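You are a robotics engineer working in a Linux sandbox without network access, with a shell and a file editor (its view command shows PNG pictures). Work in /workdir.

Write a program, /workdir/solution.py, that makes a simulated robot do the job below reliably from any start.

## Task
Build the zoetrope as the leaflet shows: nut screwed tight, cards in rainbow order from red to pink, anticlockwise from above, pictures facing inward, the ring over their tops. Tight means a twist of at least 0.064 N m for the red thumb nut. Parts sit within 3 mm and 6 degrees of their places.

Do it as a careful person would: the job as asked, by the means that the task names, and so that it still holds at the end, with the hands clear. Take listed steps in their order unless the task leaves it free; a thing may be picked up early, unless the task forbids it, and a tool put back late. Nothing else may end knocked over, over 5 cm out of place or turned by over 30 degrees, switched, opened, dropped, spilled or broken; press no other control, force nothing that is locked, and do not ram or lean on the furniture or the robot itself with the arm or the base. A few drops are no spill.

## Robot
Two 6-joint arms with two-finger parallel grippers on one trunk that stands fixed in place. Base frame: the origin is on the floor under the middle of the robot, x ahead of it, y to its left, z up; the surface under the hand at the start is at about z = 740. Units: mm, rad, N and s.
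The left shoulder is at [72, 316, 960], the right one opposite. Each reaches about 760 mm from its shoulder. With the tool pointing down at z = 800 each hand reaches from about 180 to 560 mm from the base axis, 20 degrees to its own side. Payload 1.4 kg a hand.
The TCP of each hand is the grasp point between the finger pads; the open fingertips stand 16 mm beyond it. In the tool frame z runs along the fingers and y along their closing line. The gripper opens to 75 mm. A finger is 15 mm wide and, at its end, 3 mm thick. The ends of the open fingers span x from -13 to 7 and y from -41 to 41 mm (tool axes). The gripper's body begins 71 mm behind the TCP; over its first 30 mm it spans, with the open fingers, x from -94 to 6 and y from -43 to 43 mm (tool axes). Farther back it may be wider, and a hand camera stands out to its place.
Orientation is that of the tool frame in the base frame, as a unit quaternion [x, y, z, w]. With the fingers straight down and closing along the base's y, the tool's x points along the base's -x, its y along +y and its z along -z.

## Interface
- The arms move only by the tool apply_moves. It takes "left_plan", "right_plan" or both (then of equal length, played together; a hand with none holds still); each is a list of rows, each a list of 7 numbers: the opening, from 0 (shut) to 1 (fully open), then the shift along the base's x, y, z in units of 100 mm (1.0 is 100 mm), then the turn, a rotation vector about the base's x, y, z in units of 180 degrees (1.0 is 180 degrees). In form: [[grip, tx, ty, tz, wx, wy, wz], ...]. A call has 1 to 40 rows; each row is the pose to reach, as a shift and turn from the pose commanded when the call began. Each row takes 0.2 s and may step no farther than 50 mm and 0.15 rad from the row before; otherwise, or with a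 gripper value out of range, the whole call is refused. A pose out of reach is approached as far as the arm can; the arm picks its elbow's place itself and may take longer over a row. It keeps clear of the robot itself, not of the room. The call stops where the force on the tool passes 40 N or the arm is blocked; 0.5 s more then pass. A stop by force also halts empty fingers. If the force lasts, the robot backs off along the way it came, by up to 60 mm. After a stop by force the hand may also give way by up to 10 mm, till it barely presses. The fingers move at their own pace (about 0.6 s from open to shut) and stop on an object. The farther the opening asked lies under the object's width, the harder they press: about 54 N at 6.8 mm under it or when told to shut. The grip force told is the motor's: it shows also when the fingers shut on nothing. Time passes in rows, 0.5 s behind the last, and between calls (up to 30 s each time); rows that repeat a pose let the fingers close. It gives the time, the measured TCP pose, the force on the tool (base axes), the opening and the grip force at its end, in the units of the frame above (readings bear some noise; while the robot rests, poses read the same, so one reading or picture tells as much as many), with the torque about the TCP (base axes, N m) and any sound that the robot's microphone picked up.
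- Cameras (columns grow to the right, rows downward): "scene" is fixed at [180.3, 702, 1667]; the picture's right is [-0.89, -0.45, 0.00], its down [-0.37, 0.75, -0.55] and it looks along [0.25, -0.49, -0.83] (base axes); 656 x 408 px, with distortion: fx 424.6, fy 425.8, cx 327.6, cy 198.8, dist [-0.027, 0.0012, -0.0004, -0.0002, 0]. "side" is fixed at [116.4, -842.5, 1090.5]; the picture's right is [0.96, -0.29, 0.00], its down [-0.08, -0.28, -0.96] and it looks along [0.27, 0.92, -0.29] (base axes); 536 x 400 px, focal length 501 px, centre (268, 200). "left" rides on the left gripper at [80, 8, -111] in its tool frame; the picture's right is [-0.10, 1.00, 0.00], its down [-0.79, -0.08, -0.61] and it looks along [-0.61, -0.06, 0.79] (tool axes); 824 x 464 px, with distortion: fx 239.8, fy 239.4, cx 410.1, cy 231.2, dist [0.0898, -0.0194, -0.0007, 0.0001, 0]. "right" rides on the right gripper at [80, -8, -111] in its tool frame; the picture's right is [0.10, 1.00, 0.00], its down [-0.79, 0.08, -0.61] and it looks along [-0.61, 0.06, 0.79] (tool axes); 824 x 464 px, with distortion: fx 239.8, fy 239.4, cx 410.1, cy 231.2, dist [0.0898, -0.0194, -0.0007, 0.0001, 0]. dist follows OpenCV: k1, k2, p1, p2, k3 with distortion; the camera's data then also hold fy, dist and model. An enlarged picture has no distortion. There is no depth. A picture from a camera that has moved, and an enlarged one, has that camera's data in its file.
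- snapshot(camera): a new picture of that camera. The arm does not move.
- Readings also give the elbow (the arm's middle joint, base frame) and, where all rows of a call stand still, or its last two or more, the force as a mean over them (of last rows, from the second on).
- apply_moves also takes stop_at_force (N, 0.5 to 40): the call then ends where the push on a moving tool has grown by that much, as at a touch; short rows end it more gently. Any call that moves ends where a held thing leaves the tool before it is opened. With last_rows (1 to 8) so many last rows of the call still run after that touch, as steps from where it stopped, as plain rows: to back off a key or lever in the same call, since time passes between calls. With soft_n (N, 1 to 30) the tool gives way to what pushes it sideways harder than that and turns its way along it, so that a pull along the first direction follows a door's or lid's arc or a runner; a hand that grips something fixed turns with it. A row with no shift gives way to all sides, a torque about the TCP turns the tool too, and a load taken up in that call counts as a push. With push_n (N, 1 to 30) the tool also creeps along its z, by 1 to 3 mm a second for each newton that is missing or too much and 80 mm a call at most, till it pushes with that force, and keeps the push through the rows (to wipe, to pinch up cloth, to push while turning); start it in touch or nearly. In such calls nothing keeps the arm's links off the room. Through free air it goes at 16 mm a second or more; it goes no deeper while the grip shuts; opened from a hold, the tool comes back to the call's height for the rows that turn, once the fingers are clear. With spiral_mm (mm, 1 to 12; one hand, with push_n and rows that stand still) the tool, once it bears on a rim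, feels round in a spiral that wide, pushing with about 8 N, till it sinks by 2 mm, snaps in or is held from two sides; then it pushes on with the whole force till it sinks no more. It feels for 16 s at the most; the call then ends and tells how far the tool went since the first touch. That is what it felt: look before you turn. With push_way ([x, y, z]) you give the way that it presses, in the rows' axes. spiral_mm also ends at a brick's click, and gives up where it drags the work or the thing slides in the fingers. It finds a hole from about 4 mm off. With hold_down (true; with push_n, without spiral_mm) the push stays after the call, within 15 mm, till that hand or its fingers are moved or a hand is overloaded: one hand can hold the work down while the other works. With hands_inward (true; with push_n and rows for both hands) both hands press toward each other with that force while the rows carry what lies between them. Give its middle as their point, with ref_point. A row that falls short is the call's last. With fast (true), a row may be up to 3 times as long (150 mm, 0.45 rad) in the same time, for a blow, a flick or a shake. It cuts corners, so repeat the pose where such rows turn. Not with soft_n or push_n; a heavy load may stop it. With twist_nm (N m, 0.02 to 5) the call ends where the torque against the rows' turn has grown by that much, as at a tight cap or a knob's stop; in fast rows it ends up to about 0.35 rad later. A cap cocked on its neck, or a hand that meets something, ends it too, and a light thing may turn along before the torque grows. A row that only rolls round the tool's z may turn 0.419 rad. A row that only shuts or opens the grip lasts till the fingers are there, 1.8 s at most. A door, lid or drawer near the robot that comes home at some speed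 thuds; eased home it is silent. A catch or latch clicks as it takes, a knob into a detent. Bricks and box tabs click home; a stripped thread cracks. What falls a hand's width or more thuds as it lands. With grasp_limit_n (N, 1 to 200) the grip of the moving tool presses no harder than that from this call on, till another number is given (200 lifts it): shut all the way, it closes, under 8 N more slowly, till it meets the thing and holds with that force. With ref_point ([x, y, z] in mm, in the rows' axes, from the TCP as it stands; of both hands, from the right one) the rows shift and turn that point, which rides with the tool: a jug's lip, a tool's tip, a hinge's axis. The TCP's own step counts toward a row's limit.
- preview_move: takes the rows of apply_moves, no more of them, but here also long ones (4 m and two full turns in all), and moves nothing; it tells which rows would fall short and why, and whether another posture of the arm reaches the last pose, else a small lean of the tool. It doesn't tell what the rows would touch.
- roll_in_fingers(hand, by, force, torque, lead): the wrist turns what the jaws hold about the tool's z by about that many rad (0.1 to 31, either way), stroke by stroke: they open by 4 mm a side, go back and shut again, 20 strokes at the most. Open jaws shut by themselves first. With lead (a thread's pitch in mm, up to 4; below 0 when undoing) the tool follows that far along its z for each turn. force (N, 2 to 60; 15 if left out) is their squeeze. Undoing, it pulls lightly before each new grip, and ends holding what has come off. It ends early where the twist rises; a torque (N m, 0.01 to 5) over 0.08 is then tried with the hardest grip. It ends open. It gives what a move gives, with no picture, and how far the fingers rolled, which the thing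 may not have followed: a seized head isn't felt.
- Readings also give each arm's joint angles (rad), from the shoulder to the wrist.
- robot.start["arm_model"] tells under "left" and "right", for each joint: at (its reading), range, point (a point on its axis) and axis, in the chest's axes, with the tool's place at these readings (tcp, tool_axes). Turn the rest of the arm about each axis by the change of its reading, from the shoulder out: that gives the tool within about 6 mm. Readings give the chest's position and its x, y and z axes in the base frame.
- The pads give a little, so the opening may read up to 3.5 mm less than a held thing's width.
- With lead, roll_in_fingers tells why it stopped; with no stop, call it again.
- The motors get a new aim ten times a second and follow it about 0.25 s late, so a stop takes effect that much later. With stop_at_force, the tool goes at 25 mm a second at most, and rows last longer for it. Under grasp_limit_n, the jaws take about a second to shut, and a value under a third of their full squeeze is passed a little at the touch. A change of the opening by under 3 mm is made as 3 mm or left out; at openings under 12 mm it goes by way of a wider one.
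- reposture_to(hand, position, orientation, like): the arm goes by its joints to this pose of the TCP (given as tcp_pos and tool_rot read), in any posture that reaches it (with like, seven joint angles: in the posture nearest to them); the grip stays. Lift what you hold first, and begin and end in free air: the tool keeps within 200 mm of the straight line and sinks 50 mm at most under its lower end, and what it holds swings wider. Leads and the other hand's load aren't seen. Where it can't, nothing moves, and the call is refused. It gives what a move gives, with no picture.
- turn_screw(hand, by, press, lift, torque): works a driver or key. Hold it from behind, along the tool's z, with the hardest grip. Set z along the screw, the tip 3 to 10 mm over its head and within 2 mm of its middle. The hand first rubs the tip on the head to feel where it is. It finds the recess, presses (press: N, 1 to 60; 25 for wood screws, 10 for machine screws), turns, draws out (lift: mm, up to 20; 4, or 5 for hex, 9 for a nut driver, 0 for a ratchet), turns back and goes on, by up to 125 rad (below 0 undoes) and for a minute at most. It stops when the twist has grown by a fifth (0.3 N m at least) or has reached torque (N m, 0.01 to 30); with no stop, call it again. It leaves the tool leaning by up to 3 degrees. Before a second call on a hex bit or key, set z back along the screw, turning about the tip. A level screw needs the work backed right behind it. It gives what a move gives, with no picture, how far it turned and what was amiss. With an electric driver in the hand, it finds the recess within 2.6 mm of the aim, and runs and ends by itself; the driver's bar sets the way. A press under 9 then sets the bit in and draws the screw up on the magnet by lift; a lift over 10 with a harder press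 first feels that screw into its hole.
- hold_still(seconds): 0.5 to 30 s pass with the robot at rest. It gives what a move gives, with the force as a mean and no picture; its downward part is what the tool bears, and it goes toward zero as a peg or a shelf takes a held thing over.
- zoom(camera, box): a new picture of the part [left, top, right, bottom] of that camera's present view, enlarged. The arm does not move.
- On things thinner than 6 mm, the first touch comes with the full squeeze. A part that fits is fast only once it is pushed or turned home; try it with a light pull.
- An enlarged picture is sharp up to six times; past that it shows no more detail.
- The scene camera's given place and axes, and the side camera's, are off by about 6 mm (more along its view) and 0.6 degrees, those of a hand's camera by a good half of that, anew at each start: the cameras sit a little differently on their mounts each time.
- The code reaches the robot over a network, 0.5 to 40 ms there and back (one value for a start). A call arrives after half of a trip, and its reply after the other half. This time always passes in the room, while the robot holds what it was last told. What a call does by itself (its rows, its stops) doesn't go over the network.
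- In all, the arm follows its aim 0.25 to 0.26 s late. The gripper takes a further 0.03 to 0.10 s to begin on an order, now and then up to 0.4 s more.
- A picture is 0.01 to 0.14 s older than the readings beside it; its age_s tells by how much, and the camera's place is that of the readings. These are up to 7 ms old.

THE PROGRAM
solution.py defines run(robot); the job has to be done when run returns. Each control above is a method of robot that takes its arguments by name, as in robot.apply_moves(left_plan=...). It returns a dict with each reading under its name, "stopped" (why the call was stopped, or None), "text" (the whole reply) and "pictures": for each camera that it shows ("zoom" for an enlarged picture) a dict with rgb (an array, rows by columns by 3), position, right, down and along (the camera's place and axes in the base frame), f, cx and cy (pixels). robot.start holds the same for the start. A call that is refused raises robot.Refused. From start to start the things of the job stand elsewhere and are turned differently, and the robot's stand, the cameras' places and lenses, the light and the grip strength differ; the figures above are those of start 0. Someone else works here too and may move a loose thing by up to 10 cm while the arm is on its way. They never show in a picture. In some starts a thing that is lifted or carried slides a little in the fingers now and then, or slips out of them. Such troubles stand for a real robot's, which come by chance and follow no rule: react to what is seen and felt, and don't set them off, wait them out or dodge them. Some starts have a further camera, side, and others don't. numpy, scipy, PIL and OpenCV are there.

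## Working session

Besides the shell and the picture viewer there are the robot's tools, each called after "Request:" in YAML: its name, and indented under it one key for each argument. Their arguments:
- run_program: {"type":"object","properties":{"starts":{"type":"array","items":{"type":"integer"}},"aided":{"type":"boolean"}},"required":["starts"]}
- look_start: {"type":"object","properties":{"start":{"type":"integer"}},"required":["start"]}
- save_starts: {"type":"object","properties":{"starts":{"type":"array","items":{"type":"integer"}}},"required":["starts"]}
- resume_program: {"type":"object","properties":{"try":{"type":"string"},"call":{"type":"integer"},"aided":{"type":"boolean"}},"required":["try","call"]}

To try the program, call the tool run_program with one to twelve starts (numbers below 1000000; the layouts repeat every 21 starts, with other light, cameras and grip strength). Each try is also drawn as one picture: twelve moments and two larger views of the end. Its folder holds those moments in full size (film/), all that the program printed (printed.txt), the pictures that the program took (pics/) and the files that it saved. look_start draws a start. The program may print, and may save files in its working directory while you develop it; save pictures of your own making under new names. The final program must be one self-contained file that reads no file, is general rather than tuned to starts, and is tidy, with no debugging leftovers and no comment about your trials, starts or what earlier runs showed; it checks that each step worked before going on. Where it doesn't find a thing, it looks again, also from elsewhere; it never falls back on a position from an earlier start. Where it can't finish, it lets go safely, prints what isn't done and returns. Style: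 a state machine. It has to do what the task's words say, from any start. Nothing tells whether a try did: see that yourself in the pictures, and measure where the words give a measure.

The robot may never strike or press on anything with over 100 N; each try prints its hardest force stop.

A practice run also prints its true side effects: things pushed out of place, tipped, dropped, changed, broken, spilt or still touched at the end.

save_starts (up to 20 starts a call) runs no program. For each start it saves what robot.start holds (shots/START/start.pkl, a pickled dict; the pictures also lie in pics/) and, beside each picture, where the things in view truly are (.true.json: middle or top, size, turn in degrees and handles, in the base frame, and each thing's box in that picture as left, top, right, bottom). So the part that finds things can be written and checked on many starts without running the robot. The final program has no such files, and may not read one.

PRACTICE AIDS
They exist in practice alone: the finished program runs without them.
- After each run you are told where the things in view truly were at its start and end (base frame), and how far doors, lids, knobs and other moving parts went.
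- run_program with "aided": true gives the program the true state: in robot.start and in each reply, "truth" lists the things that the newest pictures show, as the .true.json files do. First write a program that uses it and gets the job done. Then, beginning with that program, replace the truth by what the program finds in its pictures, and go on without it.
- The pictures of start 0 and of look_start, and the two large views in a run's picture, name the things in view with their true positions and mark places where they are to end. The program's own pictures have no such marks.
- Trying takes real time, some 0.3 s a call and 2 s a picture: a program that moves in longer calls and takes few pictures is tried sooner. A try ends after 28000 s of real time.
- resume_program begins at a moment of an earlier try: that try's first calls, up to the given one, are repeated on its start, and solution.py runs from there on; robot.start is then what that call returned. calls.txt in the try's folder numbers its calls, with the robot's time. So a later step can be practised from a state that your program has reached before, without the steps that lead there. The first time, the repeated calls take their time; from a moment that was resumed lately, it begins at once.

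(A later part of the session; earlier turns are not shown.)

```bash
cd /workdir && sed -n 245,340p src/10_arm.py; cat src/25_shapes.py
```

```text
        start, step = self.aimed, difference(self.aimed, goal)
        count = 1.3 * max(np.linalg.norm(step[:3]) / pace, np.linalg.norm(step[3:]) / min(0.12, pace / 100))
        return self.paced(self.aim, lambda share: self.following([blend(start, goal, share)])[0], count)

    def move(self, goal, pace=12.0, grip=None):
        self.play(self.line(goal, pace), grip)

    def move_by(self, shift, pace=8.0, grip=None):
        self.move(shifted(self.aimed, shift), pace, grip)

    def back_out(self, pace=8.0):
        """Leaves the work by the way that was noted for it."""
        self.move(self.tool(self.within_reach(self.way_out, self.aim)), pace)

    def steer(self, goal, pace=8.0):
        """Moves so that the tool itself, which trails its aim, comes to a pose."""
        step, aimed = difference(self.pose, goal), self.aimed
        self.move(frame(aimed[:3, 3] + step[:3], turn(step[3:]) @ aimed[:3, :3]), pace)

    def settle(self, goal, within=0.8):
        for _ in range(3):
            step = difference(self.pose, goal)
            if np.linalg.norm(step[:3]) < within and np.linalg.norm(step[3:]) < within * DEG:
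                return
            self.steer(goal)

    def swivel(self, axis, in_tool, start, end, pace, grip=None, **options):
        """Turns about the z of a frame, which lies at `in_tool` in the tool; `pace` is in rad a row."""
        angles = np.linspace(start, end, math.ceil(abs(end - start) / pace) + 1)
        poses = [axis @ upright(0, 0, 0, angle) @ inverse(in_tool) for angle in angles]
        approach = self.line(poses[0], 8.0)
        return self.play(approach + self.following(poses[1:], approach[-1]), grip, **options)

    def pressing(self, joints, force):
        """The aim at which the soft joints, held at these readings, press the fingertips on with a force."""
        pose, axes, pivots = self.chain(joints)
        return joints + np.cross(axes, carry(pose, TIP * UP) - pivots) @ force / JOINT_STIFFNESS

    @property
    def astray(self):
        """How far the tool is from its aim."""
        return math.dist(self.pose[:3, 3], self.aimed[:3, 3])

    @property
    def held_up(self):
        """How far the tool stands above its aim."""
        return self.pose[2, 3] - self.aimed[2, 3]

    def within_reach(self, pose, seed=None):
        """Joint readings for a pose, tilted outward and then drawn toward the base as far as the reach demands."""
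        inward = np.r_[self.base[:2] - pose[:2, 3], 0] / self.distance(pose[:3, 3])
        for tilt, pull in [(tilt, 0) for tilt in range(0, 21, 3)] + [(21, pull) for pull in range(0, 260, 15)]:
            rotation = turn(np.cross(UP, inward) * tilt * DEG) @ pose[:3, :3]
            joints = self.solve(frame(pose[:3, 3] + pull * inward, rotation), seed)
            if joints is not None:
                return joints
        return self.aim if seed is None else seed

    def above(self, joints, height):
        pose = self.tool(joints)
        return self.within_reach(raised(pose, height - pose[2, 3]), joints) if height > pose[2, 3] else joints

    def through(self, stations, pace=38.0):
        """Rows from the aimed joint readings by way of others."""
        path = [self.aim]
        for station in stations:
            start = path[-1]
            step = difference(self.chain(start)[0], self.chain(station)[0])
            count = 1.3 * max(np.linalg.norm(step[:3]) / pace, np.linalg.norm(step[3:]) / 0.14,
                              abs(station[2] - start[2]) / 0.1)
            if count > 0.01:
                path += self.paced(start, lambda share: start + share * (station - start), count + 1)
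        return path[1:]

    def go_through(self, stations, grip=None):
        """Moves through free air by way of joint readings and comes to rest, where an unsure aim shows again."""
        self.play(self.through(stations) + stations[-1:] * 2, grip)
        for _ in range(2):
            if self.unsure or self.astray > 6:
                self.play([self.aim] * 4)
        if self.unsure or self.astray > 12:
            self.aim, self.unsure = self.joints.copy(), self.load is not None

    def set_grip(self, opening, **options):
        self.play([self.aim], opening, **options)

    # -- camera

    def snapshot(self):
        return self.placed(self.robot.snapshot(camera=self.name)["pictures"][self.name])

    def close_up(self, points):
        """An enlarged picture that holds these points."""
        seen = carry(inverse(self.pose @ self.camera_in_tool()), points)
        pixels = self.lens.pixels(seen)
        size = np.array([self.lens.width, self.lens.height], float)
# ---------------------------------------------------------------- the parts' shapes
# Each part's frame has its origin under its middle and z up. A card's picture faces its y.

SLOT_APOTHEM, SLOT_LENGTH, SLOT_WIDTH, SLOT_DEPTH, DISC_TOP = 67.1, 46.6, 3.2, 15.0, 17.9
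RACK_SIZE, RACK_SLOTS, RACK_FLOOR, RACK_PLAY = (270.0, 50.0, 18.0), (-99.0, -33.0, 33.0, 99.0), 5.0, 7 * DEG
CARD_SIZE = (46.0, 2.75, 85.0)
SPINDLE_TIP = 115.0


def stand_outlines(eye):
    return [turned([(0, 0), (60.8, 0), (62, 1.2), (62, 12.4), (60.8, 13.6), (14, 28)], eye, 144, -WARMER)]


def turntable_outlines(eye):
    return [turned([(0, 0), (76, 0), (77, 1), (77, 16.8), (75.9, 17.9), (0, 17.9)], eye, 48, LESS_BLUE)]


def slot_pose(index):
    """A slot's mouth in the turntable's frame, turned as its card is to stand."""
    return upright(0, 0, DISC_TOP, index * math.pi / 4) @ upright(SLOT_APOTHEM, 0, 0, math.pi / 2)


def slot_outlines(indices):
    corners = np.array([(-1, -1, 0), (1, -1, 0), (1, 1, 0), (-1, 1, 0)]) * (SLOT_LENGTH / 2, SLOT_WIDTH / 2, 0)
    outline = joined([segment(*carry(slot_pose(index), corners[[i, i - 1]]), (2, 8)[i % 2], slot_pose(index)[:3, 3],
                              LIGHTER, (0.35, 0.04)[i % 2]) for index in indices for i in range(4)])
    return lambda eye: [outline]


def ring_outlines(eye):
    return [turned([(68, 0), (79, 0), (79.5, 0.5), (79.5, 15), (78.5, 16), (59.5, 16), (58.6, 15.1), (58.6, 0),
                    (68, 0)], eye, 48, LIGHTER)]


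def collar_outlines(eye):
    return [turned([(0, 0), (10.1, 0), (10.75, 0.65), (10.75, 11.35), (10.1, 12), (0, 12)], eye, 24, -WARMER)]


def nut_outlines(eye):
    return [turned([(0, 4.7), (13.35, 4.7), (13.35, 12.9), (12.65, 14), (0, 14)], eye, 64, LESS_RED)]


def rack_outlines(eye):
    return [box_contour(RACK_SIZE, eye, (16, 4, 2), -WARMER)]


def card_outlines(change):
    return lambda eye: [box_contour(CARD_SIZE, eye, (10, 3, 16), change, (1, 1))]


def drum(*profile):
    """A convex turned shape, given its corners as (radius, z)."""
    return Hull(np.vstack([ring_points(1.02 * radius, z, 16) for radius, z in profile]))


def block(length, width, height):
    return Hull(box_corners((-length / 2, length / 2), (-width / 2, width / 2), (0, height)))


def hoop(inner, outer, height):
    """A ring as convex pieces."""
    rims = [ring_points(radius, z, 12) for radius in (inner, 1.03 * outer) for z in (0, height)]
    return [Hull([rim[i - k] for rim in rims for k in (0, 1)]) for i in range(12)]


def lathe(*profile):
    """Points on a turned shape, given its corners as (radius, z)."""
    points = []
    for start, end in zip(profile, profile[1:]):
        for radius, z in np.linspace(start, end, 2 + int(math.dist(start, end) / 8)):
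            points.append(ring_points(radius, z, max(6, int(radius))))
    return np.vstack(points)


def slab(length, width, height):
    """Points on the top and the sides of a box that stands on the origin."""
    spans = [np.linspace(low, high, 2 + int((high - low) / 8))
             for low, high in ((-length / 2, length / 2), (-width / 2, width / 2), (0, height))]
    points = box_corners(*spans)
    return points[(np.abs(points) >= np.array([length / 2, width / 2, height]) - 0.01).any(1)]


class Kind:
    """How a kind of thing looks and how it is held.

    The first `bodies` of its solids carry its outlines. The fingers close on `width`,
    with their tips at the height `floor`.
    """

    def __init__(self, material, radii, outlines, surface, solids, width=0.0, floor=0.0, bodies=1):
        self.material, (self.inner, self.outer) = material, radii
        self.outlines, self.surface, self.solids, self.bodies = outlines, surface, solids, bodies
        self.width, self.floor = width, floor
        self.height = surface[:, 2].max()
        self.corners = np.vstack([solid.corners for solid in solids])


KINDS = {
    "stand": Kind("wood", (0, 62), stand_outlines,
                  lathe((62, 0), (62, 13), (14, 28), (14, 40), (4, 40), (4, SPINDLE_TIP)),
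                  [drum((62, 0), (62, 13), (14, 28)), drum((14, 28), (14, 40)), drum((4, 40), (4, SPINDLE_TIP))],
                  8, 75),
    "turntable": Kind("white", (0, 77), turntable_outlines, lathe((77, 0), (77, 18), (16, 18), (16, 40), (4, 40)),
                      [drum((77, 0), (77, 18)), drum((16, 18), (16, 40))], 32, 22),
    "ring": Kind("black", (58, 80), ring_outlines, lathe((58, 0), (58, 16), (80, 16), (80, 0)),
                 hoop(58, 80, 16), 21, 3, bodies=12),
    "collar": Kind("brass", (3, 11), collar_outlines, lathe((11, 0), (11, 12), (4, 12)),
                   [drum((11, 0), (11, 12))], 22, 3),
    "nut": Kind("red", (0, 14), nut_outlines, lathe((9, 0), (14, 4), (14, 14), (3, 14)),
                [drum((9, 0), (14, 4), (14, 14))], 28, 4),
    "rack": Kind("wood", (0, 137), rack_outlines, slab(*RACK_SIZE), [block(*RACK_SIZE)]),
    "card": Kind(None, (0, 23), None, slab(*CARD_SIZE), [block(*CARD_SIZE)], 3, 65),
}


class Thing:
    """A thing and its pose. The things of one `group` stand on each other and move as one."""

    def __init__(self, name, pose):
        self.name, self.kind, self.pose = name, KINDS[name], pose
        self.label, self.colour, self.group = name, None, [self]

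    @property
    def place(self):
        return self.pose[:3, 3]

    @property
    def resting(self):
        """Its pose, with its group set upright on the table."""
        base = self.group[0].pose
        return level(base, TABLE) @ inverse(base) @ self.pose

    @property
    def surface(self):
        return carry(self.pose, self.kind.surface)

    def move_to(self, pose):
        motion = pose @ inverse(self.pose)
        for member in self.group:
            member.pose = motion @ member.pose

    def leave(self):
        if self is not self.group[0]:
            self.group.remove(self)
            self.group = [self]

    def join(self, other, pose):
        """Comes to stand on another thing, at a pose in that one's frame."""
        self.leave()
        self.pose, self.group = other.pose @ pose, other.group
        self.group.append(self)
```

```bash
cd /workdir && cat src/50_bench.py
```

```text
# ---------------------------------------------------------------- moving and looking among the things

# Views of the survey: bearing from the arm's base toward its own side, radius, height, tilt, roll.
SURVEY = {
    "left": [(28, 360, 1000, 5, 0), (12, 450, 930, 0, -90), (0, 450, 950, 10, 0), (0, 330, 1000, 0, 0),
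             (-30, 400, 925, 0, 85), (-28, 450, 950, 10, 20), (-38, 330, 990, 0, 0), (-48, 430, 930, 0, -40),
             (-22, 440, 925, 0, -80)],
    "right": [(5, 330, 1000, 0, 0), (-5, 440, 925, 0, 85), (-12, 450, 950, 10, 0), (-32, 330, 990, 0, 0),
              (-42, 470, 950, 15, -10), (-48, 430, 930, 0, -40), (-22, 440, 925, 0, -80)],
}
WELL_SEEN = 0.5
# How loosely a card stands across its plane and within it (see fit_card).
IN_RACK, IN_SLOT = ((4, 0.04, 0.025), (3, 1.2, 0.008)), ((0.5, 0.03, 0.01), (0.5, 4, 0.005))
IN_FINGERS, REGRIPPED = ((0.4, 0.01, 0.003), (1.8, 3.5, 0.035)), ((0.4, 0.01, 0.003), (5, 3.5, 0.05))
# At this height over the table, a hand or its load clears whatever may have been put in its way.
CRUISING_HEIGHT = SPINDLE_TIP + 10


class Bench:
    """The things on the table, ways for the hands among them, and looks at them."""

    def __init__(self, arms):
        self.arms, self.things, self.unseen, self.room = arms, [], [], None
        self.rim_to_slots = np.zeros(3)

    def named(self, name):
        return [thing for thing in self.things if thing.name == name]

    def nearest_arms(self, point):
        return sorted(self.arms, key=lambda arm: arm.distance(point))

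    def holder(self, thing):
        return next((arm for arm in self.arms if arm.load in thing.group), None)

    def obstacles(self, skip=()):
        return np.vstack([np.zeros((1, 3))] + [thing.surface for thing in self.things
                                               if thing not in skip and not self.holder(thing)])

    def places(self, room, every=5):
        """Places on the table, every so many cells, that have this much of it all round them."""
        return GRID[::every, ::every][self.room[::every, ::every] > room] - 8 * UP

    # -- ways

    @staticmethod
    def gap(solids, pose, obstacles):
        """Least distance of solids that ride on a pose from the obstacles."""
        near = carry(inverse(pose), obstacles[np.linalg.norm(obstacles - pose[:3, 3], axis=1) < 280])
        return min(solid.distance(near).min(initial=100.0) for solid in solids)

    @staticmethod
    def headroom(solids, pose):
        return min(carry(pose, solid.corners)[:, 2].min() for solid in solids) - TABLE

    def travel(self, arm, goal, grip=None):
        """Takes the hand and its load to a pose by the lowest way that is clear. The grip changes on the way down."""
        end = arm.solve(goal)
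        if end is None:
            raise Trouble(f"the {arm.name} arm cannot reach its next pose")
        self.park(self.arms[1 - self.arms.index(arm)])
        grip, obstacles = arm.grip if grip is None else grip, self.obstacles()
        load = [Hull(carry(arm.hold, solid.corners)) for solid in arm.load.kind.solids] if arm.load else []
        before = hand_solids(round(arm.opening)) + load
        after = before if arm.load else hand_solids(round(grip))

        def room(solids, pose):
            return min(self.gap(solids, pose, obstacles), self.headroom(solids, pose) - 12)

        def slack(stations):
            poses, across = [arm.tool(joints) for joints in arm.through(stations, 14)], len(arm.through(stations[:2], 14))
            return min((room(before if row < across else after, pose)
                        - min(18, *(gap + 0.15 * apart(pose[:3, 3], at) for at, gap in ends))
                        for row, pose in enumerate(poses)), default=0)

        ends, ways = [(pose[:3, 3], room(solids, pose) - 2) for solids, pose in ((before, arm.aimed), (after, goal))], []
        far = apart(arm.aimed[:3, 3], goal[:3, 3]) > 60
        heights = [pose[2, 3] + far * max(0, CRUISING_HEIGHT - self.headroom(before, pose)) for pose in (arm.aimed, goal)]
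        for lift in (0, 25, 50, 80, 110, 140, 180, 220):
            stations = [arm.above(joints, max(height, min(heights) + lift))
                        for joints, height in zip((arm.aim, end), heights)] + [end]
            ways.append((slack(stations), stations))
            if ways[-1][0] >= 0:
                break
        least, stations = max(ways, key=lambda way: way[0])
        if least < -8:
            raise Trouble(f"the {arm.name} hand has no clear way")
        arm.parked, arm.way_out, low = False, None, far and self.headroom(after, goal) < 60
        if low or grip != arm.grip:
            arm.go_through(stations[:2])
            stations = stations[2:]
        if low:
            self.glance(arm, goal[:3, 3])
        arm.go_through(stations, grip)

    def park(self, arm):
        if not arm.parked:
            arm.go_through([arm.above(arm.aim, 990), arm.within_reach(arm.polar(arm.side * 45 * DEG, 300, 990))])
            arm.parked, arm.way_out = True, None

    def view(self, arm, bearing, radius, z, tilt=0.0, roll=0.0):
        """A picture from high up, with the arm well short of its full stretch."""
        pose = arm.polar(bearing, np.clip(radius, 230, 470), z, tilt, roll)
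        self.travel(arm, arm.tool(arm.within_reach(pose)), FULL_OPENING)
        return arm.snapshot()

    # -- the survey

    def survey(self, aside):
        """Calibrates the arms and finds the table and all things on it, with the views turned by an angle."""
        pictures = []
        for arm in self.arms:
            for bearing, radius, z, tilt, roll in SURVEY[arm.name]:
                pictures.append(self.view(arm, arm.side * bearing * DEG + aside, radius, z, tilt * DEG,
                                          arm.side * roll * DEG))
                if len(pictures) % 3 == 1 and not arm.camera_shift.any():
                    calibrate_fingers(arm, arm.close_up(carry(arm.pose, box_corners((-20, 8), (-62, 62), (-45, 28)))))
        for picture in pictures:
            picture.locate()
        self.things = calibrate(self.arms, pictures)
        missing = [name for name, count in {**ROUND_PARTS, "rack": 2}.items() if len(self.named(name)) < count]
        if missing:
            raise Trouble("not found: " + ", ".join(missing))
        room = table_room(pictures, self.things)
        for rack in self.named("rack"):
            arm = self.nearest_arms(rack.place)[0]
            pictures.append(self.view(arm, arm.bearing(rack.place) + aside, arm.distance(rack.place) - 70, 930, 12 * DEG))
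            for along in RACK_SLOTS:
                self.things.append(Thing("card", np.eye(4)))
                self.things[-1].join(rack, frame((along, 0, RACK_FLOOR)))
        name_cards(self.named("card"), pictures, self.things)
        self.room = room

    # -- looks

    def close_up(self, arm, thing, border=14.0):
        """An enlarged picture of a thing, without what the others hide."""
        for holder in self.arms:
            if holder.load:
                holder.load.move_to(holder.pose @ holder.hold)
        middle = thing.surface.mean(0)
        spokes = thing.surface - middle
        spokes *= 1 + border / np.linalg.norm(spokes, axis=1, keepdims=True)
        return arm.close_up(middle + spokes).screened_by(self.things, thing)

    def look(self, arm, thing, reach=8.0, least=0.38):
        """Corrects the pose of a thing, and of all that it stands with. Tells whether it was there.

        The farther it is from where it was expected, the more of its outline has to be met.
        """
        picture = self.close_up(arm, thing, reach + 6)
        depth = 0.8 if thing.name in ("rack", "nut") else 2.0
        spread = (reach, reach, depth, 0.005, 0.005, 0.03 if thing.name == "rack" else 1e-4)
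        fit = Fit(picture, thing.resting, thing.kind.outlines, spread, reach)
        if thing.name == "turntable" and len(thing.group) > 1 and fit.share > 0.3:
            fit = self.fit_slots(picture, thing, fit)
        there = fit.share > least + min(0.12, 0.03 * apart(fit.pose[:3, 3], thing.place))
        if there:
            thing.move_to(fit.pose)
        return there

    def peek(self, arm, thing):
        """Corrects the pose of a thing that is mostly hidden by the load, by what shows of it."""
        fit = Fit(self.close_up(arm, thing), thing.pose, thing.kind.outlines, (2, 2, 0.3, 1e-3, 1e-3, 1e-4), 4)
        if fit.share > WELL_SEEN:
            thing.move_to(fit.pose)
        elif fit.shown > 8:
            self.confirm(arm, thing)

    def fit_slots(self, picture, turntable, rim):
        """Refines the fit of the mounted turntable on its empty slots, or by what they told when last seen."""
        cards = [thing for thing in turntable.group if thing.colour]
        empty = [index for index in range(8)
                 if all(apart(carry(turntable.pose @ slot_pose(index), UP), card.place) > 20 for card in cards)]

        def brightness(yaw):
            middles = np.vstack([carry(slot_pose(index), np.outer(range(-22, 23, 4), (1, 0, 0))) for index in empty])
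            colours, shown = picture.colours(carry(rim.pose @ upright(0, 0, 0, yaw), middles))
            return colours[shown].mean() if shown.sum() > 2 else np.inf

        for widest in ((5, 22) if cards else (22,)) if empty else ():
            guess = rim.pose @ upright(0, 0, 0, min(np.linspace(-widest, widest, 45) * DEG, key=brightness))
            slots = Fit(picture, guess, slot_outlines(empty), (1.5, 1.5, 1.5, 0.008, 0.008, 0.03), 2)
            if slots.share > 0.8 and slots.shown > 9:
                self.rim_to_slots = slots.pose[:3, 3] - rim.pose[:3, 3]
                return slots
        rim.pose = shifted(rim.pose, self.rim_to_slots)
        return rim

    def standing_card(self, arm, card, across, within):
        """The pose in which a card is seen to stand, leaning either way in its slot, or None."""
        guesses = [level(card.pose) @ tipped(7 * UP, tip) for tip in (0, RACK_PLAY, -RACK_PLAY)]
        fit = fit_card(self.close_up(arm, card), card, guesses, across, within, 7 * UP)
        return fit.pose if fit.share > WELL_SEEN else None

    def look_at_load(self, arm, looseness=IN_FINGERS):
        """Measures how the load sits in the fingers. A card can only have slid and turned between them."""
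        thing, picture, kind = arm.load, self.close_up(arm, arm.load, 10.0), arm.load.kind
        pivot, depth, arm.firm = (kind.floor + 6) * UP, kind.height - kind.floor, False
        if thing.colour:
            plane = np.array([(1, 0, 1), (0, 1, 0), (1, 0, 1)])
            pinched = picture.tool @ frame(arm.hold[:3, 3] * plane[0], nearest_rotation(arm.hold[:3, :3] * plane))
            fit = fit_card(picture, thing, [pinched], *looseness, pivot)
        else:
            fit = best_fit(Fit(picture, raised(picture.tool @ arm.hold, -slide), kind.outlines,
                               (3, 3, 3, 0.02, 0.05, 1e-4), 5, 0.005, pivot=pivot) for slide in np.arange(0, depth, 6))
        if fit.share < WELL_SEEN:
            raise Trouble(f"the {thing.label} does not sit well in the fingers")
        arm.hold = inverse(picture.tool) @ fit.pose
        arm.firm = carry(inverse(arm.hold), FINGERTIPS)[:, 2].min() < kind.floor + depth / 2
        if not arm.firm and not thing.colour:
            raise Trouble(f"the {thing.label} has slid in the fingers")

    # -- things that are not where they were

    def glance(self, arm, place):
        """Makes sure that no part has come to lie near a place unseen."""
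        chart = Chart(arm.snapshot())
        for name in ROUND_PARTS:
            loose = [thing for thing in self.named(name) if thing is thing.group[0] and not self.holder(thing)]
            for spot, _ in chart.find(KINDS[name], 0.55) if loose else ():
                if apart(spot, place) < 220 and all(apart(spot, thing.place) > 18 + thing.kind.outer / 5
                                                    for thing in self.named(name)):
                    thing = min(loose, key=lambda thing: apart(thing.place, spot))
                    before = thing.place
                    if self.found_at(arm, thing, upright(*spot[:2])) and apart(before, thing.place) > 10:
                        raise Trouble(f"the {thing.label} has been moved")

    def found_at(self, arm, thing, pose):
        before = thing.pose
        thing.move_to(pose)
        if self.look(arm, thing, 12.0, WELL_SEEN):
            return True
        thing.move_to(before)
        return False

    def find_in(self, picture, thing):
        """Seeks a thing in a wide picture. Tells whether it was found."""
        height, yaw = thing.resting[2, 3], heading(thing.pose[:3, 0])
        chart = Chart(picture, height - TABLE)
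        if thing.name == "rack":
            guesses = [upright(*rack.place, yaw + wrap(heading(rack.pose[:3, 0]) - yaw, math.pi))
                       for rack in find_racks([chart], self.named("stand")[0])]
        else:
            guesses = [upright(*place[:2], height, yaw)
                       for place, _ in chart.find(thing.kind, 0.2) + chart.find(thing.kind, 0.3, False)]
        twins = [other for other in self.named(thing.name) if other is not thing]
        return any(self.found_at(picture.arm, thing, guess)
                   for guess in [thing.resting] + sorted(guesses, key=lambda pose: apart(pose[:3, 3], thing.place))
                   if all(apart(guess[:3, 3], twin.place) > 20 or twin in thing.group for twin in twins))

    def free_arm(self, point):
        return next(arm for arm in self.nearest_arms(point) if not arm.load)

    def find_again(self, thing):
        """Looks for a thing from ever other places."""
        arm = self.free_arm(thing.place)
        for bearing, short, z in ((0, 90, 960), (14, 140, 980), (-14, 140, 980), (0, 0, 960), (35, 90, 980),
                                  (-35, 90, 980)):
            radius = arm.distance(thing.place) - short
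            if self.find_in(self.view(arm, arm.bearing(thing.place) + bearing * DEG, radius, z, 12 * DEG), thing):
                return
        raise Trouble(f"the {thing.label} is not to be seen")

    def follow(self, arm, thing, reach=8.0):
        """Looks at a thing that the hand has just left, and if it does not show from there, from elsewhere."""
        if not self.look(arm, thing, reach):
            self.find_again(thing)

    def confirm(self, arm, thing):
        """Looks at a thing. If it is not there, it is noted as unseen and the step is given up."""
        if not self.look(arm, thing):
            self.unseen.append(thing)
            raise Trouble(f"the {thing.label} is not where it was")

    def sight(self, arm, thing):
        """Confirms a thing, or a card and what it stands in. Returns the pose in which it is seen."""
        self.confirm(arm, next(base for base in thing.group if base.name in ("rack", "turntable")) if thing.colour else thing)
        pose = self.standing_card(arm, thing, *IN_RACK) if thing.colour else thing.pose
        if pose is None:
            raise Trouble(f"the {thing.label} is not in its slot")
        return pose
```

```bash
cd /workdir && cat src/55_hands.py
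```

```text
# ---------------------------------------------------------------- taking, setting down and dragging

ALL_TILTS = (0, 10, 20, 30, 38, 44, 52, 60)
SWIVELS = (0, 20, -20, 40, -40, 60, -60, 80, -80, 100, -100)
# Radius and height of the far edge by which a part is dragged, the part's weight, and the table's friction.
DRAG_EDGES = {"collar": (10.4, 11.7, 0.4), "nut": (13.0, 13.5, 0.2), "turntable": (15.6, 39.6, 3.5)}
FRICTION = 0.35
# For pushing a rack: the opening, and how far the TCP is from the rack's middle line and over the table.
PUSH_SPAN, PUSH_BEHIND, PUSH_HEIGHT = 66, RACK_SIZE[1] / 2 + 15.5, 22.0
PUSH_TILTS = (20, 30, 37, 10)
# Where the fingertips come down: how far behind the rack, and how far from its middle. The best comes first.
PUSH_STARTS = list(itertools.product((8, 5, 2), (0, 10, -10, 18, -18)))


def pinch(point, facing, tilt):
    """The tool pose whose pads close on an upright line, with the fingertips down at a point of it."""
    rotation = tool_axes(facing, tilt)
    middle = rotation @ (PAD_X, 0, TIP - 6)
    lowest = (FINGERTIPS @ rotation.T)[:, 2].min()
    return frame(point - np.array([middle[0], middle[1], lowest]), rotation)


def pinches(arm, thing, pose, tilts):
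    """Tool poses that take a thing standing at a pose, the plainest first."""
    point, bearing = carry(pose, thing.kind.floor * UP), arm.bearing(pose[:3, 3])
    if thing.colour:
        return [pinch(point, heading(pose[:3, 0]) + back, tilt * DEG) for tilt in tilts for back in (0, math.pi)]
    options = [(bearing + swivel * DEG, tilt * DEG) for tilt, swivel in
               sorted(itertools.product(tilts, SWIVELS), key=lambda option: option[0] + abs(option[1]) / 5)]
    if thing.name == "ring":
        return [pinch(carry(upright(*point, facing), (-5.5, side * 69, 0)), facing, tilt)
                for facing, tilt in options for side in (-1, 1)]
    return [pinch(point, facing, tilt) for facing, tilt in options]


def backed(tool, thing):
    """A tool pose round a thing, drawn back along the fingers until they are well over it."""
    return tool @ frame(-max(28.0, thing.kind.height - thing.kind.floor + 16) / -tool[2, 2] * UP)


def span(thing):
    """The opening with which the fingers go round a thing."""
    return thing.kind.width + 18


def grips(arm, thing):
    return max(1.2, thing.kind.width - 5) < arm.opening < thing.kind.width + 3


class Grasp:
    """A way for an arm to take a thing. `hold` is the thing's pose in the tool.

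    A card that is too far for an upright hand is tipped toward the arm by `lean`. Beyond
    the play in its slot the rack rocks with it, and the card then sticks in the slot.
    """

    def __init__(self, arm, thing, hold, lean=0.0):
        self.arm, self.thing, self.hold, self.lean = arm, thing, hold, lean
        self.opening = span(thing) + 24 * math.tan(lean)

    def stations(self, pose):
        """The tool's poses over a thing that stands at a pose, round it, shut on it, and lifted with it."""
        toward, play = np.sign(carry(inverse(pose), self.arm.base)[1]), min(self.lean, RACK_PLAY)
        held = (level(pose) @ tipped((0, toward * RACK_SIZE[1] / 2, -RACK_FLOOR), toward * (play - self.lean))
                @ tipped(7 * UP, -toward * play))
        shut, middle = held @ inverse(self.hold), (self.thing.kind.floor + 10) * UP
        round_it = shifted(shut, carry(pose, middle) - carry(held, middle))
        return backed(round_it, self.thing), round_it, shut, shifted(shut, 25 * held[:3, 2])

    @property
    def slipped(self):
        """Whether the thing has slid or turned far from this hold."""
        step = difference(*(hold @ frame((self.thing.kind.floor + 6) * UP) for hold in (self.hold, self.arm.hold)))
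        return np.linalg.norm(step[:3]) > 10 or np.linalg.norm(step[3:]) > 12 * DEG

    def hauling(self, goal):
        """The tool's poses as it draws what the thing stands on to a pose, and takes the lean out on the way."""
        handle, base = self.thing, self.thing.group[0]
        shares = np.linspace(0, 1, 10 + int(apart(base.place, goal[:3, 3]) / 4))
        return [raised(Grasp(self.arm, handle, self.hold, (1 - share) * self.lean).stations(
            blend(base.pose, goal, share) @ inverse(base.pose) @ handle.pose)[2], 2) for share in shares]


class Push:
    """A way to push a rack toward a place, round a bend, with the open fingertips."""

    def __init__(self, place, bend, tilt=0.0, play=0.0, aside=0.0):
        self.place, self.bend, self.tilt, self.play, self.aside = place, bend, tilt, play, aside

    def course(self, pose):
        """The rack's poses on its way from a pose. It always moves across its length."""
        length = carry(inverse(pose @ upright(0, 0, 0, self.bend / 2)), self.place)[1]
        return [pose @ upright(0, 0, 0, share * self.bend / 2) @ upright(0, share * length, 0, share * self.bend / 2)
                for share in np.linspace(0, 1, 3 + int(abs(length) / 4))]

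    def stations(self, pose):
        """The tool's poses over its start, at it, along the course, and clear of the rack."""
        course, way = self.course(pose), np.sign(carry(inverse(pose), self.place)[1])
        touch = frame((self.aside, -way * PUSH_BEHIND, PUSH_HEIGHT), tool_axes(way * math.pi / 2, self.tilt))
        back = shifted(touch, (0, -way * self.play, 0))
        return [raised(pose @ back, 30), pose @ back, *(rack @ touch for rack in course), raised(course[-1] @ back, 30)]


class Hands(Bench):
    """What the hands do with the things."""

    # -- choosing

    def workable(self, arm, poses, opening, obstacles):
        """Whether the hand reaches these poses and is clear of everything. An empty hand plans with more to spare."""
        reach, roll, headroom, gap = (2, 1 * DEG, -3, 1) if arm.load else (9, 6 * DEG, 2, 5)
        solids, joints = hand_solids(round(opening)), None
        if any(self.headroom(solids, pose) < headroom for pose in poses):
            return False
        for pose in poses:
            outward = (pose[:3, 3] - arm.base) * (1, 1, 0) / arm.distance(pose[:3, 3])
            joints = arm.solve(shifted(pose, reach * outward), joints)
            if joints is None or abs(joints[5]) > arm.limits[5, 1] - roll:
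                return False
        return all(self.gap(solids, pose, obstacles) > gap for pose in poses)

    def grasps(self, arm, thing, pose, tilts, obstacles, leans=(0,)):
        """The workable ways to take a thing that stands at a pose, each with the least lean that it needs."""
        if arm.distance(pose[:3, 3]) < 740 + thing.kind.inner:
            for tool in pinches(arm, thing, pose, tilts):
                for lean in leans:
                    grasp = Grasp(arm, thing, inverse(tool) @ pose, lean * DEG)
                    if self.workable(arm, grasp.stations(pose), grasp.opening, obstacles):
                        yield grasp
                        break

    def setting(self, arm, thing, hold, place, lift, obstacles):
        """A pose at a place in which the arm can set a thing down from a height, or None."""
        facing = heading(-inverse(hold)[:3, 0])
        for swivel in SWIVELS:
            pose = upright(*place, arm.bearing(place) + swivel * DEG - facing)
            tool = pose @ inverse(hold)
            if self.workable(arm, (raised(tool, lift), tool), span(thing), obstacles):
                return pose
        return None

    def distinct_grasps(self, arms, thing, pose, tilts, obstacles):
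        """Of the grasps that hold a round thing alike, the plainest."""
        for arm in arms:
            known = []
            for grasp in self.grasps(arm, thing, pose, tilts, obstacles):
                key = np.r_[grasp.hold[:3, 2], grasp.hold[1, 3] / 100]
                if all(np.linalg.norm(key - other) > 0.05 for other in known):
                    known.append(key)
                    yield grasp

    def reaching(self, grasps, place, lift, obstacles):
        """The first of the grasps with which the thing can be set down at a place, or None."""
        return next((grasp for grasp in grasps
                     if self.setting(grasp.arm, grasp.thing, grasp.hold, place, lift, obstacles) is not None), None)

    @staticmethod
    def elbow_room(thing, place, obstacles):
        """How far a round thing at a place is from the obstacles."""
        return np.linalg.norm(obstacles[:, :2] - place[:2], axis=1).min() - thing.kind.outer

    # -- taking and setting down

    def close_on(self, grasp, squeeze=200):
        """Goes to a thing, looks until it is right over it and shuts the fingers on it. Returns the pose that would lift it."""
        arm, thing = grasp.arm, grasp.thing
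        self.travel(arm, grasp.stations(thing.pose)[0], grasp.opening + 8)
        for _ in range(3):
            arm.way_out, round_it, shut, lifted = grasp.stations(self.sight(arm, thing))
            miss = apart(arm.pose[:3, 3], arm.way_out[:3, 3])
            arm.grip = grasp.opening + 8 * (miss > 5)
            arm.steer(arm.way_out)
            if miss < 5:
                break
        arm.steer(round_it)
        if arm.held_up > 6:
            raise Trouble(f"the fingers came down on something at the {thing.label}")
        arm.settle(round_it)
        if math.dist(round_it[:3, 3], shut[:3, 3]) > 1:
            arm.steer(shut, 4.0)
            arm.set_grip(0, grasp_limit_n=15)
        arm.set_grip(0, grasp_limit_n=squeeze)
        self.check_width(arm, thing)
        return lifted

    @staticmethod
    def check_width(arm, thing):
        if not grips(arm, thing):
            raise Trouble(f"the {thing.label} is not between the fingers")

    def pick(self, grasp):
        arm, thing = grasp.arm, grasp.thing
        arm.way_out = self.close_on(grasp)
        thing.leave()
        arm.load, arm.hold = thing, grasp.hold
        if not thing.colour:
            arm.hold = inverse(arm.pose) @ upright(*thing.place, heading(-arm.pose[:3, 0]))
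            arm.hold[1, 3] = grasp.hold[1, 3]
        arm.steer(arm.way_out, 4.0)
        self.check_width(arm, thing)
        if not thing.colour:
            self.look_at_load(arm)

    @staticmethod
    def release(arm):
        """Opens the fingers and draws them back."""
        thing, arm.load = arm.load, None
        thing.move_to(level(arm.pose @ arm.hold))
        arm.way_out = backed(arm.pose, thing)
        arm.set_grip(span(thing) - 4)
        arm.back_out()

    def set_down(self, arm, place):
        """Stands the load on the table and keeps hold of it."""
        thing = arm.load
        pose = self.setting(arm, thing, arm.hold, place, 20, self.obstacles())
        if pose is None:
            raise Trouble(f"the {thing.label} cannot be set down")
        self.travel(arm, raised(pose, 20) @ inverse(arm.hold))
        with contextlib.suppress(Trouble):
            self.look_at_load(arm)
        arm.way_out = arm.aimed
        arm.steer(raised(pose, -2) @ inverse(arm.hold), 5.0)

    def put(self, arm, place):
        thing = arm.load
        self.set_down(arm, place)
        self.release(arm)
        thing.move_to(thing.resting)
        if not thing.colour:
            self.follow(arm, thing)

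    def regrip(self, grasp, place):
        """Stands a held card on the table between the loosened fingers, and takes it as was meant."""
        arm = grasp.arm
        self.set_down(arm, place)
        for _ in range(2):
            tool = level(arm.pose @ arm.hold, TABLE) @ inverse(grasp.hold)
            arm.set_grip(8)
            arm.steer(tool, 4.0)
            arm.set_grip(0)
            arm.hold, arm.way_out = grasp.hold, raised(tool, 20)
            with contextlib.suppress(Trouble):
                self.look_at_load(arm, REGRIPPED)
        arm.back_out()

    # -- dragging

    def hook(self, arm, thing, shift, obstacles):
        """The tool's pose, from the thing's place, for dragging it with a finger's back on its far edge, or None."""
        radius, height, _ = DRAG_EDGES[thing.name]
        edge = thing.resting[:3, 3] - radius * shift / np.linalg.norm(shift) + height * UP
        shares = np.linspace(0, 1, 2 + int(np.linalg.norm(shift) / 15))
        if all(self.elbow_room(thing, thing.place + share * shift, obstacles) > 6 for share in shares[1:]):
            for tilt, roll in itertools.product((50, 55, 60), (90, -90)):
                rotation = tool_axes(heading(-shift), tilt * DEG, roll * DEG)
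                tool = frame(edge - rotation @ (-3.5, -4.4 * np.sign(rotation[2, 1]), TIP - 9), rotation)
                poses = [shifted(tool, share * shift) for share in shares]
                if self.workable(arm, poses + [raised(poses[0], 22), raised(poses[-1], 22)], 4, obstacles):
                    return shifted(tool, -thing.resting[:3, 3])
        return None

    def drag(self, arm, thing, hook, shift):
        """Draws a thing over the table toward the arm."""
        self.travel(arm, raised(shifted(hook, thing.place), 22), 0)
        self.confirm(arm, thing)
        tool, arm.way_out = shifted(hook, thing.place), arm.aimed
        arm.steer(raised(tool, 3))
        arm.settle(raised(tool, 1.5))
        path = arm.following(shifted(tool, share * shift) for share in np.linspace(0, 1, 2 + int(np.linalg.norm(shift) / 4)))
        weight, ramp = DRAG_EDGES[thing.name][2], np.linspace(0.25, 1, 4)
        press = 1.5 + 0.6 * weight
        force = FRICTION * (weight + press) * shift / np.linalg.norm(shift) - press * UP
        arm.way_out = raised(shifted(tool, shift), 22)
        arm.play([arm.pressing(path[0], share * force) for share in ramp] + [arm.pressing(j, force) for j in path]
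                 + [arm.pressing(path[-1], share * force) for share in ramp[::-1]] + path[-1:])
        arm.back_out()
        thing.move_to(shifted(thing.pose, shift))
        self.follow(arm, thing, 12.0)

    # -- hauling and pushing

    def can_haul(self, grasp, goal, obstacles):
        poses = grasp.hauling(goal)
        return self.workable(grasp.arm, poses[::-4] + [backed(poses[-1], grasp.thing)], span(grasp.thing), obstacles)

    def haul(self, grasp, goal):
        """Slides a rack or the stand to a pose by something that stands on it."""
        arm, handle = grasp.arm, grasp.thing
        self.close_on(grasp)
        poses = grasp.hauling(goal)
        try:
            arm.play(arm.following(poses))
            arm.steer(poses[-1], 2.0)
        finally:
            handle.move_to(level(arm.pose @ grasp.hold, handle.place[2]))
            arm.way_out = backed(arm.pose, handle)
        arm.set_grip(span(handle))
        arm.back_out()

    def pushes(self, arm, pose, home, obstacles, starts):
        """The workable ways to push a rack from a pose toward its home, first those that also turn it back."""
        place, most = home[:3, 3], apart(pose[:3, 3], home[:3, 3]) / RACK_SIZE[0]
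        yaw = np.clip(wrap(heading(home[:3, 0]) - heading(pose[:3, 0])), -most, most)
        misses = {bend: apart(Push(place, bend).course(pose)[-1][:3, 3], place) for bend in (yaw, yaw / 2, 0.0)}
        for start, bend, tilt in itertools.product(starts, misses, PUSH_TILTS):
            push = Push(place, bend, tilt * DEG, *start)
            poses = push.stations(pose)
            if misses[bend] <= max(25, misses[0.0]) and self.workable(arm, poses[:1] + poses[1:-2:8] + poses[-2:],
                                                                      PUSH_SPAN, obstacles):
                yield push

    def push(self, arm, rack, push):
        self.travel(arm, push.stations(rack.pose)[0], PUSH_SPAN)
        self.confirm(arm, rack)
        arm.way_out, start, *course, clear = push.stations(rack.pose)
        arm.steer(arm.way_out)
        arm.steer(start)
        if arm.held_up > 6:
            raise Trouble("the fingers came down on something at the rack")
        arm.play(arm.following([blend(start, course[0], 0.5)] + course + course[-1:]))
        rack.move_to(push.course(rack.pose)[-3])
        arm.way_out = clear
        arm.back_out()
        self.follow(arm, rack, 12.0)
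```

```bash
cd /workdir && cat src/58_workshop.py
```

```text
# ---------------------------------------------------------------- the stack, and bringing parts to it

# Heights over the table at which the parts come to rest on the spindle, in the order of their mounting.
SPINDLE_SEATS = (40.0, 52.0, 92.0, 105.2)
TURNTABLE_SEAT, UPPER_COLLAR_SEAT, NUT_SEAT = SPINDLE_SEATS[1:]
CARD_TOP = TURNTABLE_SEAT + DISC_TOP - SLOT_DEPTH + CARD_SIZE[2]
RING_SEAT = 128.5
MOUNTING_TILTS = {"collar": (0, 10, 20, 30), "turntable": (20, 30), "nut": (0,), "ring": (0, 10)}
CARD_TILTS, PULLING_LEANS, HAULING_LEANS = (0, 12, 24), (0, 3), range(0, 40, 4)
DRUM = lathe((72, 70), (72, CARD_TOP))
# How far from its place a rack may be left.
RACK_LEEWAY = 36
CARD_ORDER = ("blue", "teal", "green", "yellow", "purple", "pink", "red", "orange")
CARD_DIP = 8 * DEG
# How far from its base an arm can mount a part, and draw a card, at best.
MOUNTING_REACH, CARD_REACH = {"collar": 650, "turntable": 650, "nut": 445, "ring": 535}, 585
# How far from an arm's base the stack may stand for it to put the cards in.
SERVING_REACH = 470


def card_tool(mouth, hold, along, across, height, dip):
    """The tool pose that has a card's corner on the camera's side at a place in a slot, and lowest by `dip`."""
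    corner = math.copysign(CARD_SIZE[0] / 2, hold[0, 0])
    place = (corner - math.copysign(1, corner) * along, across, height)
    return mouth @ frame(place, turn((0, math.copysign(dip, corner), 0))) @ frame((-corner, 0, 0)) @ inverse(hold)


class Workshop(Hands):
    """Knows what has been built, and gets each further part into a hand that can mount it."""

    site, first_slot = None, 0

    def part(self, name):
        return self.named(name)[0]

    @property
    def stack(self):
        return self.part("stand").group if self.room is not None else []

    @property
    def anchor(self):
        """The part of the stack that is best seen."""
        if not self.waiting_cards():
            return self.part("nut")
        return self.part("turntable" if self.part("turntable") in self.stack else "stand")

    def axis(self, height):
        """The point of the spindle at a height over the table."""
        return carry(self.part("stand").pose, height * UP)

    def loose(self, *names):
        """The parts of these kinds that are still to be mounted: one in hand first, then the nearest."""
        return sorted((thing for thing in self.things if thing.name in names and thing not in self.stack),
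                      key=lambda thing: (not self.holder(thing), apart(thing.place, self.axis(0))))

    def waiting_cards(self):
        return sorted(self.loose("card"), key=lambda card: CARD_ORDER.index(card.colour))

    def look_at_stack(self, arm):
        self.confirm(arm, self.anchor)

    # -- the round parts

    def choose_site(self):
        """A place for the stand that both arms reach and that few things are near."""
        left, right = self.arms
        racks = np.vstack([rack.surface + (left.base - rack.place) * max(0, 1 - reach / left.distance(rack.place))
                           for rack in self.named("rack") for reach in (510, 999)])
        parts = self.loose(*MOUNTING_TILTS)

        def cost(place):
            room = np.linalg.norm(racks[:, :2] - place[:2], axis=1).min()
            gaps = [apart(place, thing.place) - thing.kind.outer for thing in parts]
            return (3 * max(0, left.distance(place) - 420) + 50 * max(0, left.distance(place) - MOUNTING_REACH["nut"] + 10)
                    + 2 * max(0, right.distance(place) - 500) + 10 * max(0, 105 - room) + max(0, 150 - room)
                    + sum(60 * (gap < 80) + 25 * (gap < 120) for gap in gaps) + 0.2 * left.distance(place))

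        self.site = min((place for place in self.places(70, 2) if 370 < place[0] < 530 and -40 < place[1] < 220), key=cost)

    def outlook(self, thing):
        """Obstacles round a part at the time when it is mounted, those apart from the stack, and the stack's place."""
        stand, beside = self.part("stand"), self.obstacles([thing, *self.stack])
        middle = self.site if self.off_site() else stand.place
        shapes = [stand.kind.surface]
        if thing.name != "turntable" and not (len(self.stack) == 1 and thing is self.loose("collar")[0]):
            shapes.append(KINDS["turntable"].surface + TURNTABLE_SEAT * UP)
        if thing.name == "ring":
            shapes.append(DRUM)
        return np.vstack([beside, np.vstack(shapes) + middle]), beside, middle

    def off_site(self):
        """Whether the stand is away from its site and can still be carried there."""
        return len(self.stack) <= 2 and (self.site is None or apart(self.part("stand").place, self.site) > 12)

    def mounting(self, thing, pose):
        """A grasp that mounts a part which lies at a pose, or None."""
        around, beside, middle = self.outlook(thing)
        if self.elbow_room(thing, pose[:3, 3], around) < 10:
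            return None
        seat, lift = (RING_SEAT, 29) if thing.name == "ring" else (UPPER_COLLAR_SEAT, 36)
        arms = [arm for arm in self.nearest_arms(pose[:3, 3]) if arm.distance(middle) < MOUNTING_REACH[thing.name]]
        grasps = self.distinct_grasps(arms, thing, pose, MOUNTING_TILTS[thing.name], around)
        return self.reaching(grasps, middle + seat * UP, lift, beside)

    def prepare(self, thing):
        """Brings a part to where it can be taken for mounting, and returns the grasp for that."""
        for _ in range(5):
            grasp = self.mounting(thing, thing.resting)
            if grasp:
                return grasp
            self.bring(thing)
        raise Trouble(f"the {thing.label} cannot be made ready")

    def fetch(self, thing):
        """Gets a part firmly into a hand for mounting, and returns that arm."""
        self.set_aside(thing if self.holder(thing) and self.holder(thing).firm else None)
        if not self.holder(thing):
            self.pick(self.prepare(thing))
        return self.holder(thing)

    def takings(self, thing, pose):
        """All ways to take a part that lies at a pose."""
        return self.distinct_grasps(self.nearest_arms(pose[:3, 3]), thing, pose, ALL_TILTS, self.obstacles(thing.group))

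    def free_places(self, thing, obstacles):
        """Places where a part can lie, the nearest first."""
        return sorted((place for place in self.places(max(CARD_SIZE[2] if thing.colour else thing.kind.outer, 30) + 5)
                       if self.elbow_room(thing, place, obstacles) > 25), key=lambda place: apart(place, thing.place))

    def bring(self, thing):
        """Carries a part to a place from which it can be mounted, else nearer to one."""
        grasps, around = list(self.takings(thing, thing.resting)), self.obstacles([thing])
        if not grasps:
            return self.draw_near(thing)
        places = [place for place in self.free_places(thing, np.vstack([around, self.outlook(thing)[0]]))
                  if apart(place, thing.place) > 15]

        def suits(place):
            outward = (place - self.nearest_arms(place)[0].base) * (0.03, 0.03, 0)
            return self.mounting(thing, frame(place + outward)) and self.mounting(thing, frame(place))

        def remoteness(place):
            return max(arm.distance(place) for arm in self.arms)

        halfway = sorted((place for place in places if remoteness(place) < remoteness(thing.place) - 30), key=remoteness)
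        for place in itertools.chain(filter(suits, places), halfway):
            grasp = self.reaching(grasps, place, 20, around)
            if grasp:
                self.pick(grasp)
                return self.put(grasp.arm, place)
        raise Trouble(f"there is no better place for the {thing.label}")

    def draw_near(self, thing):
        """Drags a part by the shortest way to where a hand can take it."""
        arm, around = self.nearest_arms(thing.place)[0], self.obstacles([thing])
        for length, aside in itertools.product(range(30, 150, 15) if thing.name in DRAG_EDGES else (), (0, 20, -20, 40, -40)):
            shift = turn((0, 0, arm.bearing(thing.place) + aside * DEG)) @ (-length, 0, 0)
            hook = self.hook(arm, thing, shift, around)
            if hook is not None and any(self.takings(thing, shifted(thing.resting, 0.7 * shift))):
                return self.drag(arm, thing, hook, shift)
        raise Trouble(f"the {thing.label} is out of reach")

    def room_for_load(self, arm, *holds):
        """The nearest free place at which a hand can set its load down with each of these holds."""
        around = self.obstacles()
        for place in self.free_places(arm.load, around):
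            if all(self.setting(arm, arm.load, hold, place, 20, around) is not None for hold in holds):
                return place
        raise Trouble(f"there is no room to set the {arm.load.label} down")

    def set_aside(self, keep=None):
        """Sets down whatever a hand holds but `keep`."""
        for arm in self.arms:
            if arm.load and arm.load is not keep:
                self.put(arm, self.room_for_load(arm, arm.hold))

    # -- the cards

    def slot_of(self, card):
        """The mouth of the slot that a card belongs in, in the turntable's frame."""
        return slot_pose(self.first_slot + list(RAINBOW).index(card.colour))

    def mouth(self, card, spin=0.0):
        """The same in the room, with the turntable turned on by an angle."""
        return self.part("turntable").pose @ upright(0, 0, 0, spin) @ self.slot_of(card)

    def card_grasps(self, card):
        """The ways to draw a card out of its slot, the upright ones first."""
        return sorted(self.grasps(self.nearest_arms(card.place)[0], card, level(card.pose), CARD_TILTS,
                                  self.obstacles([card]), (0,) if card in self.stack else PULLING_LEANS),
                      key=lambda grasp: grasp.lean)

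    def serving(self, grasps, spin=0.0):
        """The first of the grasps that brings its card into its slot, or None."""
        beside = self.obstacles(self.stack)
        for grasp in grasps:
            mouth = self.mouth(grasp.thing, spin)
            poses = [card_tool(mouth, grasp.hold, 2.5, across, 20, CARD_DIP) for across in (-25, 0)]
            home = card_tool(mouth, grasp.hold, 0, 0, -SLOT_DEPTH, 0)
            if self.workable(grasp.arm, poses + [home, home @ frame(-20 * UP)], 14, beside):
                return grasp
        return None

    def served_in_a_row(self, choices, spin):
        """How many of the next cards, each with its choice of grasps, go in with the turntable turned by an angle."""
        return len(list(itertools.takewhile(lambda grasps: self.serving(grasps, spin), choices)))

    # -- racks that are too far

    def rack_goals(self, arm, rack, home):
        """Poses in which a rack's cards can be drawn and from which it can be pushed home, the nearest first."""
        cards = [card for card in self.waiting_cards() if card in rack.group]
        now, later = self.obstacles(rack.group), np.vstack([self.obstacles([rack] + self.named("card")), DRUM + self.axis(0)])
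        toward = np.sign(carry(inverse(home), arm.base)[1])
        outward = (rack.place - arm.base) * (8, 8, 0) / arm.distance(rack.place)
        options = itertools.product(range(-40, 41, 10), range(-24, 200, 6), (0, 7, -7, 14, -14, 21, -21))
        for along, across, yaw in sorted(options, key=lambda o: o[0] ** 2 / 50 + abs(o[1]) + abs(o[2])):
            goal = home @ upright(0, 0, 0, yaw * DEG) @ frame((along, toward * across, 0))
            poses = [shifted(goal, outward) @ inverse(rack.pose) @ card.pose for card in cards]
            if (all(arm.distance(pose[:3, 3]) < CARD_REACH for pose in poses)
                    and all(self.gap(rack.kind.solids, blend(rack.pose, goal, share), now) > 8
                            for share in np.linspace(1, 0.2, 5))
                    and all(any(self.grasps(arm, card, pose, CARD_TILTS, now if card is cards[0] else later,
                                            PULLING_LEANS[-1:])) for card, pose in zip(cards, poses))
                    and (math.hypot(along, across) < RACK_LEEWAY - 3
                         or any(self.pushes(arm, goal, home, later, PUSH_STARTS[:1])))):
                yield goal

    def draw_rack(self, rack, home):
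        """Hauls a rack by the card that has to lean least, to where all its cards can be drawn. Tells whether it could."""
        arm, around = self.nearest_arms(rack.place)[0], self.obstacles(rack.group)
        handles = sorted((grasp for card in rack.group[1:]
                          for grasp in self.grasps(arm, card, card.pose, CARD_TILTS, around, HAULING_LEANS)),
                         key=lambda grasp: grasp.lean + apart(grasp.thing.place, rack.place) / 1000)
        for goal in self.rack_goals(arm, rack, home) if handles else ():
            for grasp in handles:
                if self.can_haul(grasp, goal, around):
                    self.haul(grasp, goal)
                    self.confirm(arm, rack)
                    return True
        return False

    def make_room(self, rack):
        """Hauls the stack away from a rack, by the turntable's hub."""
        stand, turntable, arm = self.part("stand"), self.part("turntable"), self.nearest_arms(rack.place)[0]
        around = self.obstacles([thing for thing in self.stack if not thing.colour])
        grasps = list(self.grasps(arm, turntable, turntable.resting, (0, 10), around))
        places = [place for place in self.places(70, 2) if arm.distance(place) < SERVING_REACH
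                  and apart(place, stand.place) < 120 and apart(place, rack.place) > apart(stand.place, rack.place) + 15
                  and all(self.elbow_room(turntable, place + share * (stand.place - place), around) > 50 - 60 * share
                          for share in (0, 0.3, 0.6))]
        for place, grasp in itertools.product(sorted(places, key=lambda place: -apart(place, rack.place)), grasps):
            goal = upright(*place, heading(stand.pose[:3, 0]))
            if self.can_haul(grasp, goal, around):
                self.haul(grasp, goal)
                return self.look_at_stack(arm)
        raise Trouble("a rack cannot be brought within reach")
```

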